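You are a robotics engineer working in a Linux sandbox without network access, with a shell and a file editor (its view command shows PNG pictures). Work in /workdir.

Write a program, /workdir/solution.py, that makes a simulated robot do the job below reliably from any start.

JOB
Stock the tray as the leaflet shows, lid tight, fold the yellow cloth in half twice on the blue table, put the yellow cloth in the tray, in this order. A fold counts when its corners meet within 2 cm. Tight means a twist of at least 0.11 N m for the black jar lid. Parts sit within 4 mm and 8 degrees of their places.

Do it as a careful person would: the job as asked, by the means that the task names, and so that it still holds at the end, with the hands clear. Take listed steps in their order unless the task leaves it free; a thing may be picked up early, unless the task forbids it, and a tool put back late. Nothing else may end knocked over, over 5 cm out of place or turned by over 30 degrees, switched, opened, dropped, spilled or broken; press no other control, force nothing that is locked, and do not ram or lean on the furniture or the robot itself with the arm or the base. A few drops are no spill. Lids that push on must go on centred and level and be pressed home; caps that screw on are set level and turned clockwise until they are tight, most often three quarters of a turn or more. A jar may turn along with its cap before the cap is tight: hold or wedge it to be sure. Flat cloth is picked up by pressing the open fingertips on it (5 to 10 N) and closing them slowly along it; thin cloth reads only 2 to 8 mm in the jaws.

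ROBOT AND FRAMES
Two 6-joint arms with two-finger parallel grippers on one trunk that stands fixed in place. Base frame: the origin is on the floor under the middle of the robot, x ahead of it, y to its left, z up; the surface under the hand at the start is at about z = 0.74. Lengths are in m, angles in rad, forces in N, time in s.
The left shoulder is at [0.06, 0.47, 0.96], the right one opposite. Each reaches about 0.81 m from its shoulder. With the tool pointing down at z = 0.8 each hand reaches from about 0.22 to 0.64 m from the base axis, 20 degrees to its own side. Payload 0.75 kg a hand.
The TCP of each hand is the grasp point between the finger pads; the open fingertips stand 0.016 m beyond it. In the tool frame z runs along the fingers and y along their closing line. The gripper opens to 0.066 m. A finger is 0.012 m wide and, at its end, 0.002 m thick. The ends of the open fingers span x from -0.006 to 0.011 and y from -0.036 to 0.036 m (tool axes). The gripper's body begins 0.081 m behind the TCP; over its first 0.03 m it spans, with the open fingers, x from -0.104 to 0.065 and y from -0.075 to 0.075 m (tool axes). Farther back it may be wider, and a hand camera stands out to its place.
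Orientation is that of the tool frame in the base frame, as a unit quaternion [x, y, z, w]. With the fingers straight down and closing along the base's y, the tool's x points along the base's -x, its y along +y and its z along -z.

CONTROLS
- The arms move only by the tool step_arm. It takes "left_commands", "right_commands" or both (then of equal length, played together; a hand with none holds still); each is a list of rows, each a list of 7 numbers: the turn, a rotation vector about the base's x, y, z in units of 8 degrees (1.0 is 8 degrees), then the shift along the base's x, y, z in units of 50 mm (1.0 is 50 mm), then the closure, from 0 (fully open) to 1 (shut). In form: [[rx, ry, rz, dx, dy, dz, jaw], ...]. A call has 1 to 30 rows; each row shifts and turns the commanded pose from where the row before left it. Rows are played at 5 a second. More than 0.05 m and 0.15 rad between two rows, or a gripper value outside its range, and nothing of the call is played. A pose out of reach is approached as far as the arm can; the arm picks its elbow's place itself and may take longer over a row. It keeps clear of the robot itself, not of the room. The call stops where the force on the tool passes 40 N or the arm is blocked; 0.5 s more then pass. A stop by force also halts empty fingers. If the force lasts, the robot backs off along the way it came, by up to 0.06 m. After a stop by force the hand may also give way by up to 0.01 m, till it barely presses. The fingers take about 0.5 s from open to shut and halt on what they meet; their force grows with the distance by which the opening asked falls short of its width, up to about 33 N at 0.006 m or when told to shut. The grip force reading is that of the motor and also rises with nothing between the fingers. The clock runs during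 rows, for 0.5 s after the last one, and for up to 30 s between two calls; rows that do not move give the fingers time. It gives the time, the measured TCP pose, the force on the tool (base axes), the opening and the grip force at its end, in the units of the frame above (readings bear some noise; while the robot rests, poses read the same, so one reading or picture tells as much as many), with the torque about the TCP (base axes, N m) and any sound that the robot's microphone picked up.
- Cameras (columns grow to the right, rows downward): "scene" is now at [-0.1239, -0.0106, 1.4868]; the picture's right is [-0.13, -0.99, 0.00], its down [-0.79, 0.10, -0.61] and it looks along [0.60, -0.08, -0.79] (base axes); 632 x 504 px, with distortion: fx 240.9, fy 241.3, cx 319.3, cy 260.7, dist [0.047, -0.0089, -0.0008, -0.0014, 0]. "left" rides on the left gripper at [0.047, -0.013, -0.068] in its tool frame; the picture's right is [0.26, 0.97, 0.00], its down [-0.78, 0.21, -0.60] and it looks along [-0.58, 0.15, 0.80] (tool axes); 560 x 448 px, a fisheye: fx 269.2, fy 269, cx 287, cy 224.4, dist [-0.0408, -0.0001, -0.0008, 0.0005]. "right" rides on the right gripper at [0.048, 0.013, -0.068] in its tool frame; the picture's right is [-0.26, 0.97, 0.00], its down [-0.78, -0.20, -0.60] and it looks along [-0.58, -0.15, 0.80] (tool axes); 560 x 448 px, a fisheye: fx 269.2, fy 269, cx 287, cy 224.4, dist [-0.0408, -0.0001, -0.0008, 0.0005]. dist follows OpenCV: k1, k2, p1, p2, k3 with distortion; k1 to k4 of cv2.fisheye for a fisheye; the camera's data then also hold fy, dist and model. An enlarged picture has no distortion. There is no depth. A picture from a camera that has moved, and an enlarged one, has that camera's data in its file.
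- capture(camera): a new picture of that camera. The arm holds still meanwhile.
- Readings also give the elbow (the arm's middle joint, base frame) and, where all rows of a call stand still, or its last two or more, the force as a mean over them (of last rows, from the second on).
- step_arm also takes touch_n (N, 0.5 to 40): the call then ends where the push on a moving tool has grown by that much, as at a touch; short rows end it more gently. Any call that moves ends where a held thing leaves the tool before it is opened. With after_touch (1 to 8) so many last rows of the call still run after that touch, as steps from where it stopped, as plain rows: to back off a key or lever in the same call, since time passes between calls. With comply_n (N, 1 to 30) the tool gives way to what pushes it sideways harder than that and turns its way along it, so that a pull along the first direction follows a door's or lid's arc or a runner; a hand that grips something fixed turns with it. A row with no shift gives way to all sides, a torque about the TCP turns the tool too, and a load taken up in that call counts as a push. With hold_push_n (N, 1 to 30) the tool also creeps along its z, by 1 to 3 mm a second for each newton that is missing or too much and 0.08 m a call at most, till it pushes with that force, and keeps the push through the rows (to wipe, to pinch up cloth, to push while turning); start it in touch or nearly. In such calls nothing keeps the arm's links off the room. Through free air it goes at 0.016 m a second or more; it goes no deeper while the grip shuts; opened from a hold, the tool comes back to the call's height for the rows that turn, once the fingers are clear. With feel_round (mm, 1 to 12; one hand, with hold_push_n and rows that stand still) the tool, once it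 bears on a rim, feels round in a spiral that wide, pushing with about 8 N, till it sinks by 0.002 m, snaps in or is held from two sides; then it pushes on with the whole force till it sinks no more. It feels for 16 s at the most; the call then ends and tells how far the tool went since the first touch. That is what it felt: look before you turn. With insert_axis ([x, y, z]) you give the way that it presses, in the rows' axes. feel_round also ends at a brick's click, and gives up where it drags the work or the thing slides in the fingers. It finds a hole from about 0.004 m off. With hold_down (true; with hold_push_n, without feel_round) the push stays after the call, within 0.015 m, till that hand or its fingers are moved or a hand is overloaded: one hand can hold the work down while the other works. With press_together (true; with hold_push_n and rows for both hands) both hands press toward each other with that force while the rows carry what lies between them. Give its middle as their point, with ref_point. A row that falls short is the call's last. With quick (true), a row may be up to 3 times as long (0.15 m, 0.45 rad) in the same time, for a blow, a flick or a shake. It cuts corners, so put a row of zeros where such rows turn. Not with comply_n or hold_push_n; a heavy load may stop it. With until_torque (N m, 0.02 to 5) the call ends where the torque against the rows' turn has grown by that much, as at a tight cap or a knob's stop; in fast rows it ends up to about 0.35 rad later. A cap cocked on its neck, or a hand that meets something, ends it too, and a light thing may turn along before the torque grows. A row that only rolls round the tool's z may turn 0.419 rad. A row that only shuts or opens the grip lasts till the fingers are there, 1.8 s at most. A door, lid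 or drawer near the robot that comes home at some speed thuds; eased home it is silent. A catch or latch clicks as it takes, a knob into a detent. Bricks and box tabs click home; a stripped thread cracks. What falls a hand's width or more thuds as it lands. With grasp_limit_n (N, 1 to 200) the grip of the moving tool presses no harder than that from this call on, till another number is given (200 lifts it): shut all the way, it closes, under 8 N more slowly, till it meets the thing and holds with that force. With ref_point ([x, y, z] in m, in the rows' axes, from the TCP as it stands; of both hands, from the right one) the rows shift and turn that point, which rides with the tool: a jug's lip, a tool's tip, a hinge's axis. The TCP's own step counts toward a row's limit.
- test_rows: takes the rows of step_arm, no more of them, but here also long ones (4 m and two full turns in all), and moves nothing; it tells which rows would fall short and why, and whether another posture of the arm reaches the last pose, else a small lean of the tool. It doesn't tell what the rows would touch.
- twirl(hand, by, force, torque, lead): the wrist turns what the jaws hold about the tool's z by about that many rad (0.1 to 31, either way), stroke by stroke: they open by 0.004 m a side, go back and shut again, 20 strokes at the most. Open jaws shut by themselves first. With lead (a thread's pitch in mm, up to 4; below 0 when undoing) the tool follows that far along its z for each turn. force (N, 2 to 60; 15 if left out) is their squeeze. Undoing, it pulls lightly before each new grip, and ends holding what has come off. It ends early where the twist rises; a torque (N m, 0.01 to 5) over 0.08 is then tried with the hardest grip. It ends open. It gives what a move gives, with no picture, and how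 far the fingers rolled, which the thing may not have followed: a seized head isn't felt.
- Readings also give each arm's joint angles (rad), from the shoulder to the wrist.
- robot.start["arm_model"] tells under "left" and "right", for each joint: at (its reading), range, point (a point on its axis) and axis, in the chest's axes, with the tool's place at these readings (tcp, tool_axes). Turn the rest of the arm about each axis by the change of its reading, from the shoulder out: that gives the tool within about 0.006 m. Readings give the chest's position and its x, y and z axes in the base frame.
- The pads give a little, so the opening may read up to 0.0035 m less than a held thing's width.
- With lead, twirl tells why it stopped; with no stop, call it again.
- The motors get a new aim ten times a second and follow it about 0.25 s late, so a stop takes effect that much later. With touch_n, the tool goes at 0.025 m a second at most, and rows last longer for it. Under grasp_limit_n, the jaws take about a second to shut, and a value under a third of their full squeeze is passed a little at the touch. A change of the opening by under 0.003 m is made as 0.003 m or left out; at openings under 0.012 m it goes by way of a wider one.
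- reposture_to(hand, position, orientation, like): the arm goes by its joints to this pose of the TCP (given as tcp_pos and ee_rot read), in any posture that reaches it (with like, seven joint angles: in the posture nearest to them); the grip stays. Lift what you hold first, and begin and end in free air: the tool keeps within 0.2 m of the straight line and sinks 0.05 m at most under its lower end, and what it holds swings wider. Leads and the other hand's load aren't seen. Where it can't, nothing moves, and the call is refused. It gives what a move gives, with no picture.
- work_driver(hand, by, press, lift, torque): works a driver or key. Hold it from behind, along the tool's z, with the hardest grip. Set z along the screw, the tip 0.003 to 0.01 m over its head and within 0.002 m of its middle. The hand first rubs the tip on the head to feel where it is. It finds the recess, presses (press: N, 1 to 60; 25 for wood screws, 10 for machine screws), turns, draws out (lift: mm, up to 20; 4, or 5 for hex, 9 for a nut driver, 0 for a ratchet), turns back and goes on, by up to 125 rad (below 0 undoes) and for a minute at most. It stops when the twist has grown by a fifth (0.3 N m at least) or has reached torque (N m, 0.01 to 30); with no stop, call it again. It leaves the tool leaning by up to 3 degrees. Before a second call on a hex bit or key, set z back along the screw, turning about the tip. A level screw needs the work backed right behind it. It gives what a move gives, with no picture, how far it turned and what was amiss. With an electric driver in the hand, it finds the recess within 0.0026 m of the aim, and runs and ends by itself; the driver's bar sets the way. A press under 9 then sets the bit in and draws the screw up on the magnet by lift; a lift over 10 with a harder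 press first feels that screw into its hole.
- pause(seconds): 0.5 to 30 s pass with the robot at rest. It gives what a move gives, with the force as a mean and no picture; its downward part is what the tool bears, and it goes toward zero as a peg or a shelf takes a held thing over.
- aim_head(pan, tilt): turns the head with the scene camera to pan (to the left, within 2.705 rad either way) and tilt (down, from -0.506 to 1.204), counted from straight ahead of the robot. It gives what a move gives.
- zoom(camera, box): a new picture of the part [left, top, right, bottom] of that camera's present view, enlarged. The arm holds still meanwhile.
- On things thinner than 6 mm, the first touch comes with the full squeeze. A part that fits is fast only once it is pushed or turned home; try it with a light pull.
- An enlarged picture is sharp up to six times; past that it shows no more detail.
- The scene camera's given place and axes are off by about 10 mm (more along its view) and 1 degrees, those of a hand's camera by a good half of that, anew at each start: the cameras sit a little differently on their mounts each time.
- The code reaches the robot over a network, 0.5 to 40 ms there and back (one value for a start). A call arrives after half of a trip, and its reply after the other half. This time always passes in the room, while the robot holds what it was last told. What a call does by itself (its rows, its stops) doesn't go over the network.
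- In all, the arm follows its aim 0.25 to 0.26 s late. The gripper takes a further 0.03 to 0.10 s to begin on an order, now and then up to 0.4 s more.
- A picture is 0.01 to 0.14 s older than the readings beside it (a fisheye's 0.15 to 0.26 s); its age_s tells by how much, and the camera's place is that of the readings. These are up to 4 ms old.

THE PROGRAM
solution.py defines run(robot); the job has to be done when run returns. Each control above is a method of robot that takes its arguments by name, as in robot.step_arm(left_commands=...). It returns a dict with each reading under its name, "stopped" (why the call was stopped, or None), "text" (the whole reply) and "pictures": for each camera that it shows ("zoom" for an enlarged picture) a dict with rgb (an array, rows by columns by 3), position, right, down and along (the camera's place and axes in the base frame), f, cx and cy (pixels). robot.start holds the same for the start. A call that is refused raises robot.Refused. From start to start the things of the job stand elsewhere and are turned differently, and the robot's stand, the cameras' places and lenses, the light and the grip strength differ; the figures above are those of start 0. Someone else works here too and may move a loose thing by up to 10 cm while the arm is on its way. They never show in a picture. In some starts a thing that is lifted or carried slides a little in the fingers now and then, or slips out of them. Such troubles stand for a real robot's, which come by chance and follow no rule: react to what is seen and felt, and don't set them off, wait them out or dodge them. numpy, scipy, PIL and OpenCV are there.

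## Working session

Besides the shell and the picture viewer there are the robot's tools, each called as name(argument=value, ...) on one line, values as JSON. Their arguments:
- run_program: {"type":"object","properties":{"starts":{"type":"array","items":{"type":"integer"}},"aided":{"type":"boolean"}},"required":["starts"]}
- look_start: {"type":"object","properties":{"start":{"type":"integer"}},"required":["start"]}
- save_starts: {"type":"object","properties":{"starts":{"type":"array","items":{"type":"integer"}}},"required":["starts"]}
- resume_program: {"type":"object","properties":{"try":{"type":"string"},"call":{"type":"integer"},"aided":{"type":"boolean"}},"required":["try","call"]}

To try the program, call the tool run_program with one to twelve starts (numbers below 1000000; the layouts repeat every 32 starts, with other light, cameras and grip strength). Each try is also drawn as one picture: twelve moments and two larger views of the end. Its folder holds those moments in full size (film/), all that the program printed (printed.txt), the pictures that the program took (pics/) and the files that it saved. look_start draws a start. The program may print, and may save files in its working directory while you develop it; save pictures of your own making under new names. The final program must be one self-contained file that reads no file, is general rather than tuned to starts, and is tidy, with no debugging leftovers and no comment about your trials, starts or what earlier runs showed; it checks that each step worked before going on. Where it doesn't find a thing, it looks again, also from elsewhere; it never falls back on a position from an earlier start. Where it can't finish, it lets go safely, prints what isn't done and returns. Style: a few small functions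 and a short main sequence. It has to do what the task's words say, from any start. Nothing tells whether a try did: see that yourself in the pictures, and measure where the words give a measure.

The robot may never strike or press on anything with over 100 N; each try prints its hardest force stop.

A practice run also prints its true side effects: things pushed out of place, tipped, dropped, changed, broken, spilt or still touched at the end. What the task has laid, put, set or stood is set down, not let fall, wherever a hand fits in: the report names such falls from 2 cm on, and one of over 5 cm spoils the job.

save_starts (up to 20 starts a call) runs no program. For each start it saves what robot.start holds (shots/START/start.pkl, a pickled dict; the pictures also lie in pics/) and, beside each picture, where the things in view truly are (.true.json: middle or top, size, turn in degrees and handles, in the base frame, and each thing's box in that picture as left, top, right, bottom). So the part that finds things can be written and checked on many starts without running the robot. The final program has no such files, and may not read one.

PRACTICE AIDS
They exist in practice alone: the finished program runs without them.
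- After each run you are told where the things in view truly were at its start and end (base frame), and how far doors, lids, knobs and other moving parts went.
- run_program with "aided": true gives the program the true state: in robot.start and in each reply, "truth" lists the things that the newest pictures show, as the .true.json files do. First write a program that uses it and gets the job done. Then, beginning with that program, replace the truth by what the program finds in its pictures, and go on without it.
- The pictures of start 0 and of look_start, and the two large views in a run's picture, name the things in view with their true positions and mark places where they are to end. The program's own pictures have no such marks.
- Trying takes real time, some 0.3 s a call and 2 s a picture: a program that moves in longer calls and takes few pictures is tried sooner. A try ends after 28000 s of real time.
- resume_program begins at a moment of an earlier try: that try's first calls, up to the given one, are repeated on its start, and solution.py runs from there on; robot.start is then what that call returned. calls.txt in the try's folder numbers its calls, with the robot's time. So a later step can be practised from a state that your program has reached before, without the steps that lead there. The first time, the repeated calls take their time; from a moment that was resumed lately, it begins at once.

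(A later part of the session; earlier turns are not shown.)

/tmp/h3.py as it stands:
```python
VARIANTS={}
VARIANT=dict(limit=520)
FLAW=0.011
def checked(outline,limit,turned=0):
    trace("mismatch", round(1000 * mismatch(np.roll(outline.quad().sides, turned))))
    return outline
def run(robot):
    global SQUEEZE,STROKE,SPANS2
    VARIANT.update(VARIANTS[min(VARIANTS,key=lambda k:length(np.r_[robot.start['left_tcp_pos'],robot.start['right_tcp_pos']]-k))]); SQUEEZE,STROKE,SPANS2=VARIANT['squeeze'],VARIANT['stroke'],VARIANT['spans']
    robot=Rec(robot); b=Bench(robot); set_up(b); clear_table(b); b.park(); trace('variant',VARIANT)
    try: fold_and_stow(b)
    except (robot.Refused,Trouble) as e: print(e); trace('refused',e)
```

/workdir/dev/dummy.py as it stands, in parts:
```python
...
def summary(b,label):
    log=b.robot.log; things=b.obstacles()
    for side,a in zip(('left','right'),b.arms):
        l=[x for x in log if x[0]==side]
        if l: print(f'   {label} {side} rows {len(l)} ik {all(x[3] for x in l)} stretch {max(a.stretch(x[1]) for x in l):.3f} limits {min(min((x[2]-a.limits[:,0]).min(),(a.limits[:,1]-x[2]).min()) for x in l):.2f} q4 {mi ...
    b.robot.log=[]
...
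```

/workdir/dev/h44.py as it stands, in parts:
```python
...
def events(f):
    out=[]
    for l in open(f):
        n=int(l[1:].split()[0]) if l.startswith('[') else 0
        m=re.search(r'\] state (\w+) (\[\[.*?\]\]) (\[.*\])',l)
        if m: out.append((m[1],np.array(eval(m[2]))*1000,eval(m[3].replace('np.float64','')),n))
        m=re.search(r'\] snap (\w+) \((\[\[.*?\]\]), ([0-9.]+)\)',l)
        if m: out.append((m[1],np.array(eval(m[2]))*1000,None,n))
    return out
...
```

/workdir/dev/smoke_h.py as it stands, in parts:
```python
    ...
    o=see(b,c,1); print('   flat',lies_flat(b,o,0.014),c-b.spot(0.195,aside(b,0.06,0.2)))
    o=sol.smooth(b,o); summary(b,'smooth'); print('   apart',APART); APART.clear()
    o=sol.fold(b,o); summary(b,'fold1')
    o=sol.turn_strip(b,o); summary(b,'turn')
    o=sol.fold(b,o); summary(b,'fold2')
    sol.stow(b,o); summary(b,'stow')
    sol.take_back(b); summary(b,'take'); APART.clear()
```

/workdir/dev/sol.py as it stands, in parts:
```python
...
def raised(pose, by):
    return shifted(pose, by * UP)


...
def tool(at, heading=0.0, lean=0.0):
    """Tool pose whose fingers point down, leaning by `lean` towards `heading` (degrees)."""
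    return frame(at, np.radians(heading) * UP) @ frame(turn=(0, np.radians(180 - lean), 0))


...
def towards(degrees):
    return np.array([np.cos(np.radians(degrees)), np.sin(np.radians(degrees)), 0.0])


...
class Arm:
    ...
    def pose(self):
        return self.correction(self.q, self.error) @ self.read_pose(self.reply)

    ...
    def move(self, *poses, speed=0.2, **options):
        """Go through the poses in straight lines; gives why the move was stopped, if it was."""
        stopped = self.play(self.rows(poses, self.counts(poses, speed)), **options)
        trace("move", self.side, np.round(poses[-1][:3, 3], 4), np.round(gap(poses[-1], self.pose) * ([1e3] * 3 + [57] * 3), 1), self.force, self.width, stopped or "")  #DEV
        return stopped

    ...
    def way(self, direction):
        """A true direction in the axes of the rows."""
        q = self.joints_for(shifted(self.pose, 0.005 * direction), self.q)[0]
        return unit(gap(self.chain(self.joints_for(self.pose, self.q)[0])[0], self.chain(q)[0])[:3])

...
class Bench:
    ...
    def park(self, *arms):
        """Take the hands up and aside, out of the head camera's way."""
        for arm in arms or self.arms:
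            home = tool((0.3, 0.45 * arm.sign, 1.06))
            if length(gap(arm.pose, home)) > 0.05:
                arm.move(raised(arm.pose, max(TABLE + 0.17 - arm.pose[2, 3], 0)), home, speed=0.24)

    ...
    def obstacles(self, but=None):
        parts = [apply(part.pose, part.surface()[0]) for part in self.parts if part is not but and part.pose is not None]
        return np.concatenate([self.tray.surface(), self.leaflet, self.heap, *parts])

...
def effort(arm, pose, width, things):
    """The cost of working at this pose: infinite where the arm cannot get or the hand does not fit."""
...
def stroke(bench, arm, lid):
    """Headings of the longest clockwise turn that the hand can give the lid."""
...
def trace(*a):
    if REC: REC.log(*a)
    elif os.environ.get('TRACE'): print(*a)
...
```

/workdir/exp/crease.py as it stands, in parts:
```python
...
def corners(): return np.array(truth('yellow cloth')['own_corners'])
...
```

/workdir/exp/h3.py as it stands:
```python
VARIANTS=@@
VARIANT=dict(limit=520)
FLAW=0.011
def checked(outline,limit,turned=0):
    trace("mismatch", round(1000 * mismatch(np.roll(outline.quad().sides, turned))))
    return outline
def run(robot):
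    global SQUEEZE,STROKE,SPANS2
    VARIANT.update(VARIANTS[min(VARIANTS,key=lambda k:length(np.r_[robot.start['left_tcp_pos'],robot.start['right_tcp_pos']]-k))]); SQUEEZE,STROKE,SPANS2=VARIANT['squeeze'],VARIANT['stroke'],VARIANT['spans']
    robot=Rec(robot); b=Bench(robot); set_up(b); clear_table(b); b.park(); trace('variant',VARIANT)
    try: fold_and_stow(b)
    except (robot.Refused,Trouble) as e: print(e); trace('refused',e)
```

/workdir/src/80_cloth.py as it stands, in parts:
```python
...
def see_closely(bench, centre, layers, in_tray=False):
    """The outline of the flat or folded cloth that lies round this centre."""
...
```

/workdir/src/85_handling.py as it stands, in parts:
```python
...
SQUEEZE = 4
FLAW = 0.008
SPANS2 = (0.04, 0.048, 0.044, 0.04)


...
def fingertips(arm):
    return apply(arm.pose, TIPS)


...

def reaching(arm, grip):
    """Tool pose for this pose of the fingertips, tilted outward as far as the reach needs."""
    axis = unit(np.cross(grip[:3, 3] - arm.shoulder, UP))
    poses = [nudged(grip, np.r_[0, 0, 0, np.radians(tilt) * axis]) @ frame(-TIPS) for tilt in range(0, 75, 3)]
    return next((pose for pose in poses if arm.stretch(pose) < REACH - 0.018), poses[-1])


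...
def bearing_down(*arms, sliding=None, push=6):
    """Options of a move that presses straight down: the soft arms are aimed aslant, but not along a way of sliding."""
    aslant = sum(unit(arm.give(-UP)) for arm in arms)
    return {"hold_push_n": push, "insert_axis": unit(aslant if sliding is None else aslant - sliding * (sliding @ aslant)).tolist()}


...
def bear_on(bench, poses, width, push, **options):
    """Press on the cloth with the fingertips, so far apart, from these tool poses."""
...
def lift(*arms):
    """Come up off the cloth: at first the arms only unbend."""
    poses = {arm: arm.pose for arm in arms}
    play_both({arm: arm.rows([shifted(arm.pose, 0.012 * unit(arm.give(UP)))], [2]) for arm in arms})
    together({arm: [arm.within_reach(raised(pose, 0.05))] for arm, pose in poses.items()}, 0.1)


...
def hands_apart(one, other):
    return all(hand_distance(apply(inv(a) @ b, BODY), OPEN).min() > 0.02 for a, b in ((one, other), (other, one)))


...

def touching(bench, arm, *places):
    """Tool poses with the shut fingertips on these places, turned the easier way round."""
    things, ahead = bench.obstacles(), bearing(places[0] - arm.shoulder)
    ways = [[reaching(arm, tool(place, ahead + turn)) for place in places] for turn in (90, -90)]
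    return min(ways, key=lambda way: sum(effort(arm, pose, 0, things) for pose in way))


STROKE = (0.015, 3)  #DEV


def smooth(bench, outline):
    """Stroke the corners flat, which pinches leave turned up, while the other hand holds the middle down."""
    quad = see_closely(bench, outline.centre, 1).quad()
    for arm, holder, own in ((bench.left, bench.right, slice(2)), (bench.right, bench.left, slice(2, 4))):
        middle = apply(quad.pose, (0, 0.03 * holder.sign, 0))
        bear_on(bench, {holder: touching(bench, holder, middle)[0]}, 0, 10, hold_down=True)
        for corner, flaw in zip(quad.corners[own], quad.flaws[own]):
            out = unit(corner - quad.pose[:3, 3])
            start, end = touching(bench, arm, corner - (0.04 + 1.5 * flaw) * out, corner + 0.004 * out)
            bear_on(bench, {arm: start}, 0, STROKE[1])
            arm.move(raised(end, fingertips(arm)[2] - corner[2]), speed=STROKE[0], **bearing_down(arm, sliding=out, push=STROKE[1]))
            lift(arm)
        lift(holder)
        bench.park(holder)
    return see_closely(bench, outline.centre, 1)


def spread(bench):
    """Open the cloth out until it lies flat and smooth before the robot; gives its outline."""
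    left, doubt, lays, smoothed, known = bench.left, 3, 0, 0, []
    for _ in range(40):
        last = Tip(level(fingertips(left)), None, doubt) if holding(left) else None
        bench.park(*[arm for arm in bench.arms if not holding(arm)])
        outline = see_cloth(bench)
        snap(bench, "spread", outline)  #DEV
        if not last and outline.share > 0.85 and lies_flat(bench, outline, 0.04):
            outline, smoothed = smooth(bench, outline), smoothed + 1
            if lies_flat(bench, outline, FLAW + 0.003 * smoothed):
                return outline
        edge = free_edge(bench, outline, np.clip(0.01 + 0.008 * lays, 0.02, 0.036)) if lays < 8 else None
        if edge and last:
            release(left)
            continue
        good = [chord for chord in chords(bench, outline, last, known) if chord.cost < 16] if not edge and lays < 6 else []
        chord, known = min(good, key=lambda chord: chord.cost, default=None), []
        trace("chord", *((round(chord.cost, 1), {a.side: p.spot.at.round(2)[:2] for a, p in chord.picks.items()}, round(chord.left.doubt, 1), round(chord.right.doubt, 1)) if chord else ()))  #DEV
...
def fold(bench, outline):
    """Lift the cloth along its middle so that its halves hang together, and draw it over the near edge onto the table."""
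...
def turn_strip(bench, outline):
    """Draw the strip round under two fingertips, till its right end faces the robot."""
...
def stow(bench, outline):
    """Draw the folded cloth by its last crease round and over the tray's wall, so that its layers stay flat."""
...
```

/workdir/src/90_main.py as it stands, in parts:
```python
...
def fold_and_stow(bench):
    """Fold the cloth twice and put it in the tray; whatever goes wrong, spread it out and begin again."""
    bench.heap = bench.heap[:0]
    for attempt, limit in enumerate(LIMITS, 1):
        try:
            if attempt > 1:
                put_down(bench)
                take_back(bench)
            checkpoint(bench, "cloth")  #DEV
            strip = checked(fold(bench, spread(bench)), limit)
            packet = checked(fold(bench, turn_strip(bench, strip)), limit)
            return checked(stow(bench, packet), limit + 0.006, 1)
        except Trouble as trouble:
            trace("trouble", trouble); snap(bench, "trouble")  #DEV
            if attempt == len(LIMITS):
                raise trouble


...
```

```bash
cd /workdir; python3 - <<'E'
def sub(path, old, new):
    s=open(path).read(); assert s.count(old)==1,(path,old,s.count(old)); open(path,'w').write(s.replace(old,new))
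def between(path, start, end, new):
    s=open(path).read(); i=s.index(start); j=s.index(end,i) if end else len(s); open(path,'w').write(s[:i]+new+s[j:])
C,H,M='src/80_cloth.py','src/85_handling.py','src/90_main.py'
sub(H,"def reaching(arm, grip):","def reaching(arm, grip, least=0):")
sub(H,"for tilt in range(0, 75, 3)]","for tilt in range(least, 75, 3)]")
between(H,"def touching(","def spread(",'''def touching(bench, arm, *places):
    """The ways to have the shut fingertips on these places: the effort and the tool poses of each."""
    things = bench.obstacles()
    ways = [[reaching(arm, tool(place, heading), 12) for place in places] for heading in range(0, 360, 30)]
    return [(cost, way) for way in ways if (cost := sum(effort(arm, pose, 0, things) for pose in way)) < np.inf]


STROKE = (0.015, 3)  #DEV


def smooth(bench, outline, corners):
    """Stroke these corners flat, which pinches leave turned up, while the other hand holds the cloth down."""
    quad = outline.quad()
    for k in corners:
        (arm, holder), corner = bench.arms[::1 if k < 2 else -1], quad.corners[k]
        out = quad.pose[:3, :3] @ towards(45 + 90 * k)
        strokes = touching(bench, arm, corner - (0.035 + 1.5 * quad.flaws[k] * (outline.layers == 1)) * out, corner + 0.004 * out)
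        holds = touching(bench, holder, corner - (0.26 if outline.layers == 1 else 0.19) * out)
        ways = [(cost + more, *stroke, hold) for cost, stroke in strokes for more, (hold,) in holds if hands_apart(stroke[0], hold)]
        trace("smooth", outline.layers, k, len(strokes), len(holds), len(ways))  #DEV
        if ways:
            _, start, end, hold = min(ways, key=lambda way: way[0])
            bear_on(bench, {holder: hold}, 0, 10, hold_down=True)
            bear_on(bench, {arm: start}, 0, STROKE[1])
            arm.move(raised(end, fingertips(arm)[2] - corner[2]), speed=STROKE[0], **bearing_down(arm, sliding=out, push=STROKE[1]))
            lift(arm)
            lift(holder)
            bench.park()
    return see_closely(bench, outline.centre, outline.layers) if len(corners) else outline


''')
sub(H,"            outline, smoothed = smooth(bench, outline), smoothed + 1\n","            outline, smoothed = see_closely(bench, outline.centre, 1), smoothed + 1\n            outline = smooth(bench, outline, np.flatnonzero(outline.quad().flaws > EAR))\n")
sub(H,"FLAW = 0.008\n","FLAW = 0.008\nEAR = 0.004\n")
sub(M,"packet = checked(fold(bench, turn_strip(bench, strip)), limit)","packet = checked(smooth(bench, fold(bench, turn_strip(bench, strip)), [1]), limit)")
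s=open('dev/smoke_h.py').read()
s=s.replace("o=sol.smooth(b,o); summary(b,'smooth'); print('   apart',APART); APART.clear()","o=sol.smooth(b,o,range(4)); summary(b,'smooth'); print('   apart',APART); APART.clear()")
s=s.replace("o=sol.turn_strip(b,o); summary(b,'turn')","APART.clear(); o=sol.smooth(b,o,[1,2]); summary(b,'smooth2'); print('   apart',APART); o=sol.turn_strip(b,o); summary(b,'turn')")
s=s.replace("    sol.stow(b,o)","    APART.clear(); o=sol.smooth(b,o,[1]); summary(b,'smooth4'); print('   apart',APART)\n    sol.stow(b,o)")
open('dev/smoke_h.py','w').write(s)
E
sed 's/@@/{}/' exp/h3.py > /tmp/h3.py; python3 build.py /tmp/h3.py; TRACE=1 python3 dev/smoke_h.py | sed 's/np.float64//g' | grep "smooth\|apart\|^04"
```

```text
043_start163 [ 0.2519 -0.0025  0.74  ] [ 0.2503 -0.1591  0.74  ]
apart 0.297 -1
smooth 1 0 11 11 119
smooth 1 1 9 12 107
smooth 1 2 8 12 93
smooth 1 3 1 12 11
   smooth left rows 209 ik True stretch 0.595 limits -0.03 q4 0.28 clear 0.037 at [0.286 0.238 0.815]
   smooth right rows 248 ik True stretch 0.596 limits -0.03 q4 0.51 clear 0.006 at [ 0.604 -0.088  0.758]
   apart [(0.074), (0.089), (0.086), (0.114), (0.071), (0.089), (0.038), (0.036)]
smooth 2 1 9 11 62
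smooth 2 2 8 12 48
   smooth2 left rows 97 ik True stretch 0.591 limits 0.04 q4 0.29 clear 0.029 at [0.278 0.224 0.817]
   smooth2 right rows 105 ik True stretch 0.596 limits -0.04 q4 0.47 clear 0.024 at [ 0.28  -0.107  0.818]
   apart [(0.057), (0.061), (0.045), (0.069)]
smooth 4 1 8 12 47
   smooth4 left rows 58 ik True stretch 0.522 limits 0.56 q4 0.54 clear 0.024 at [0.281 0.081 0.777]
   smooth4 right rows 44 ik True stretch 0.580 limits 0.20 q4 0.79 clear 0.034 at [ 0.415 -0.056  0.766]
   apart [(0.046), (0.067)]
045_start133 [0.25 0.   0.74] [ 0.25   -0.0612  0.74  ]
apart 0.289 -2
smooth 1 0 12 10 120
smooth 1 1 0 0 0
smooth 1 2 8 11 84
smooth 1 3 0 11 0
   smooth left rows 111 ik True stretch 0.571 limits 0.28 q4 0.60 clear 0.055 at [0.46  0.195 0.76 ]
   smooth right rows 131 ik True stretch 0.592 limits 0.04 q4 0.38 clear 0.016 at [0.274 0.011 0.773]
   apart [(0.142), (0.147), (0.066), (0.083)]
smooth 2 1 0 5 0
smooth 2 2 8 12 48
   smooth2 left rows 42 ik True stretch 0.546 limits 0.50 q4 0.65 clear 0.057 at [0.414 0.115 0.762]
   smooth2 right rows 69 ik True stretch 0.563 limits 0.36 q4 0.62 clear 0.018 at [ 0.275 -0.02   0.774]
   apart [(0.044), (0.056)]
smooth 4 1 8 11 48
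   smooth4 left rows 54 ik True stretch 0.478 limits 0.60 q4 0.40 clear 0.022 at [0.279 0.146 0.809]
   smooth4 right rows 46 ik True stretch 0.595 limits -0.02 q4 0.94 clear 0.025 at [0.415 0.007 0.766]
   apart [(0.044), (0.071)]
045_start87 [ 0.2996 -0.0021  0.74  ] [ 0.2989 -0.1141  0.74  ]
apart 0.288 -2
smooth 1 0 12 12 144
smooth 1 1 11 7 77
smooth 1 2 11 11 118
smooth 1 3 0 11 0
   smooth left rows 174 ik True stretch 0.595 limits -0.08 q4 0.29 clear 0.026 at [0.653 0.275 0.764]
   smooth right rows 182 ik True stretch 0.595 limits -0.04 q4 0.34 clear 0.015 at [0.509 0.079 0.751]
   apart [(0.122), (0.107), (0.094), (0.092), (0.068), (0.085)]
smooth 2 1 12 10 100
smooth 2 2 12 12 83
   smooth2 left rows 95 ik True stretch 0.595 limits -0.08 q4 0.33 clear 0.057 at [0.354 0.221 0.762]
   smooth2 right rows 113 ik True stretch 0.594 limits -0.02 q4 0.48 clear 0.024 at [ 0.327 -0.074  0.773]
   apart [(0.036), (0.076), (0.049), (0.04)]
smooth 4 1 11 12 73
   smooth4 left rows 71 ik True stretch 0.537 limits 0.52 q4 0.58 clear 0.053 at [0.323 0.094 0.823]
   smooth4 right rows 45 ik True stretch 0.595 limits -0.04 q4 0.90 clear 0.020 at [ 0.464 -0.047  0.765]
   apart [(0.049), (0.04)]
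043_start178 [0.25 0.   0.74] [ 0.25   -0.2144  0.74  ]
apart 0.296 0
smooth 1 0 11 12 130
smooth 1 1 4 12 46
smooth 1 2 8 12 93
smooth 1 3 10 12 118
   smooth left rows 207 ik True stretch 0.595 limits -0.05 q4 0.26 clear 0.035 at [0.285 0.235 0.815]
   smooth right rows 238 ik True stretch 0.595 limits -0.05 q4 0.50 clear 0.017 at [ 0.608 -0.098  0.756]
   apart [(0.074), (0.089), (0.08), (0.104), (0.071), (0.09), (0.062), (0.074)]
smooth 2 1 8 11 52
smooth 2 2 8 12 48
   smooth2 left rows 96 ik True stretch 0.591 limits 0.03 q4 0.27 clear 0.027 at [0.276 0.225 0.817]
   smooth2 right rows 106 ik True stretch 0.596 limits -0.05 q4 0.48 clear 0.022 at [ 0.279 -0.103  0.806]
   apart [(0.057), (0.061), (0.045), (0.069)]
smooth 4 1 8 12 47
   smooth4 left rows 58 ik True stretch 0.521 limits 0.57 q4 0.51 clear 0.023 at [0.28  0.082 0.776]
   smooth4 right rows 44 ik True stretch 0.579 limits 0.19 q4 0.79 clear 0.061 at [ 0.415 -0.056  0.766]
   apart [(0.046), (0.068)]
045_start118 [0.3  0.   0.74] [ 0.3    -0.1603  0.74  ]
apart 0.295 0
smooth 1 0 11 11 121
smooth 1 1 12 11 131
smooth 1 2 11 12 129
smooth 1 3 0 12 0
   smooth left rows 178 ik True stretch 0.595 limits -0.07 q4 0.32 clear 0.050 at [0.662 0.237 0.769]
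   smooth right rows 170 ik True stretch 0.595 limits -0.06 q4 0.57 clear 0.024 at [0.515 0.042 0.754]
   apart [(0.082), (0.109), (0.073), (0.071), (0.067), (0.086)]
smooth 2 1 12 11 100
smooth 2 2 11 12 73
   smooth2 left rows 96 ik True stretch 0.595 limits -0.06 q4 0.33 clear 0.057 at [0.464 0.036 0.763]
   smooth2 right rows 113 ik True stretch 0.595 limits -0.07 q4 0.56 clear 0.024 at [0.46  0.077 0.757]
   apart [(0.045), (0.065), (0.047), (0.065)]
smooth 4 1 11 12 73
   smooth4 left rows 62 ik True stretch 0.544 limits 0.49 q4 0.57 clear 0.053 at [0.323 0.084 0.824]
   smooth4 right rows 45 ik True stretch 0.595 limits -0.06 q4 0.92 clear 0.035 at [ 0.464 -0.057  0.767]
   apart [(0.048), (0.063)]
```

```bash
cd /workdir; ls; wc -l src/*.py; cat exp/h3.py; echo ------; cat exp/h2.py
```

```text
build.py
dev
exp
mont.py
pics
runs
shots
solution.py
src
start0
tab.py
   94 src/10_geometry.py
  145 src/20_view.py
  258 src/30_arm.py
   80 src/40_tray.py
  145 src/50_parts.py
  209 src/60_bench.py
  310 src/70_stock.py
  131 src/80_cloth.py
  476 src/85_handling.py
   54 src/90_main.py
 1902 total
VARIANTS=@@
VARIANT=dict(limit=520)
FLAW=0.011
def checked(outline,limit,turned=0):
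    trace("mismatch", round(1000 * mismatch(np.roll(outline.quad().sides, turned))))
    return outline
def run(robot):
    global SQUEEZE,STROKE,SPANS2
    VARIANT.update(VARIANTS[min(VARIANTS,key=lambda k:length(np.r_[robot.start['left_tcp_pos'],robot.start['right_tcp_pos']]-k))]); SQUEEZE,STROKE,SPANS2=VARIANT['squeeze'],VARIANT['stroke'],VARIANT['spans']
    robot=Rec(robot); b=Bench(robot); set_up(b); clear_table(b); b.park(); trace('variant',VARIANT)
    try: fold_and_stow(b)
    except (robot.Refused,Trouble) as e: print(e); trace('refused',e)
------
VARIANTS={(0.4457, 0.3152, 1.0028, 0.2819, -0.0625, 1.067): {'keep': 1, 'shake': 0.011, 'chord': 0.011, 'edge': 0.017, 'squeeze': 4, 'name': 'D', 'stow': True}, (0.3186, 0.153, 1.0155, 0.3384, -0.0982, 0.9848): {'keep': 1, 'shake': 0.011, 'chord': 0.011, 'edge': 0.017, 'squeeze': 4, 'name': 'D', 'stow': False}, (0.3775, 0.2689, 0.9884, 0.3486, -0.0506, 0.9896): {'keep': 0, 'shake': 0.011, 'chord': 0.028, 'edge': 0.028, 'squeeze': 4, 'name': 'A', 'stow': False}, (0.4739, 0.3382, 0.997, 0.3454, -0.0712, 1.0204): {'keep': 0, 'shake': 0.011, 'chord': 0.028, 'edge': 0.028, 'squeeze': 4, 'name': 'A', 'stow': True}, (0.3585, 0.2142, 1.0513, 0.3385, -0.0975, 0.9739): {'keep': 1, 'shake': 0.011, 'chord': 0.011, 'edge': 0.017, 'squeeze': 4, 'name': 'D', 'stow': False}, (0.3191, 0.1526, 1.0277, 0.3292, -0.1264, 1.0316): {'keep': 0, 'shake': 0.011, 'chord': 0.028, 'edge': 0.028, 'squeeze': 200, 'name': 'B', 'stow': False}, (0.3185, 0.1527, 1.0666, 0.3234, -0.1409, 1.0217): {'keep': 1, 'shake': 0.028, 'chord': 0.028, 'edge': 0.028, 'squeeze': 4, 'name': 'C', 'stow': True}, (0.3616, 0.2079, 1.0078, 0.2792, -0.0729, 1.0837): {'keep': 1, 'shake': 0.028, 'chord': 0.028, 'edge': 0.028, 'squeeze': 200, 'name': 'E', 'stow': False}, (0.3059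, 0.1775, 1.0785, 0.3401, -0.0915, 1.0027): {'keep': 0, 'shake': 0.011, 'chord': 0.028, 'edge': 0.028, 'squeeze': 4, 'name': 'A', 'stow': False}, (0.3617, 0.2087, 1.0028, 0.3419, -0.0843, 1.0086): {'keep': 0, 'shake': 0.011, 'chord': 0.028, 'edge': 0.028, 'squeeze': 200, 'name': 'B', 'stow': True}, (0.3003, 0.187, 1.0828, 0.3511, -0.0256, 0.9526): {'keep': 1, 'shake': 0.028, 'chord': 0.028, 'edge': 0.028, 'squeeze': 4, 'name': 'C', 'stow': False}, (0.2775, 0.0796, 1.0579, 0.3186, -0.1522, 1.0203): {'keep': 1, 'shake': 0.028, 'chord': 0.028, 'edge': 0.028, 'squeeze': 200, 'name': 'E', 'stow': False}}
VARIANT=dict(limit=800,**{'keep': 0, 'shake': 0.011, 'chord': 0.028, 'edge': 0.028, 'squeeze': 4})

def run(robot):
    global SQUEEZE
    VARIANT.update(VARIANTS[min(VARIANTS,key=lambda k:length(np.r_[robot.start['left_tcp_pos'],robot.start['right_tcp_pos']]-k))]); SQUEEZE=VARIANT['squeeze']
    robot=Rec(robot); b=Bench(robot); set_up(b); clear_table(b); b.park(); checkpoint(b,'cloth'); trace('variant',VARIANT)
    for attempt in range(6):
        try:
            flat=see_closely(b,spread(b),1); checkpoint(b,'edge')
            strip=turn_strip(b,fold(b,flat)); checkpoint(b,'turned')
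            packet=fold(b,strip); checkpoint(b,'fold2')
            late=robot.last['time']>640; stowed=late or VARIANT['stow'] or attempt
            if stowed: stow(b,packet)
            if robot.last['time']>640: return
            unfold(b,bool(stowed))
        except Trouble as e:
            print(e); trace('trouble',e); snap(b,'trouble'); put_down(b)
            if robot.last['time']>760: return
        except robot.Refused as e: print(e); trace('refused',e); return
```

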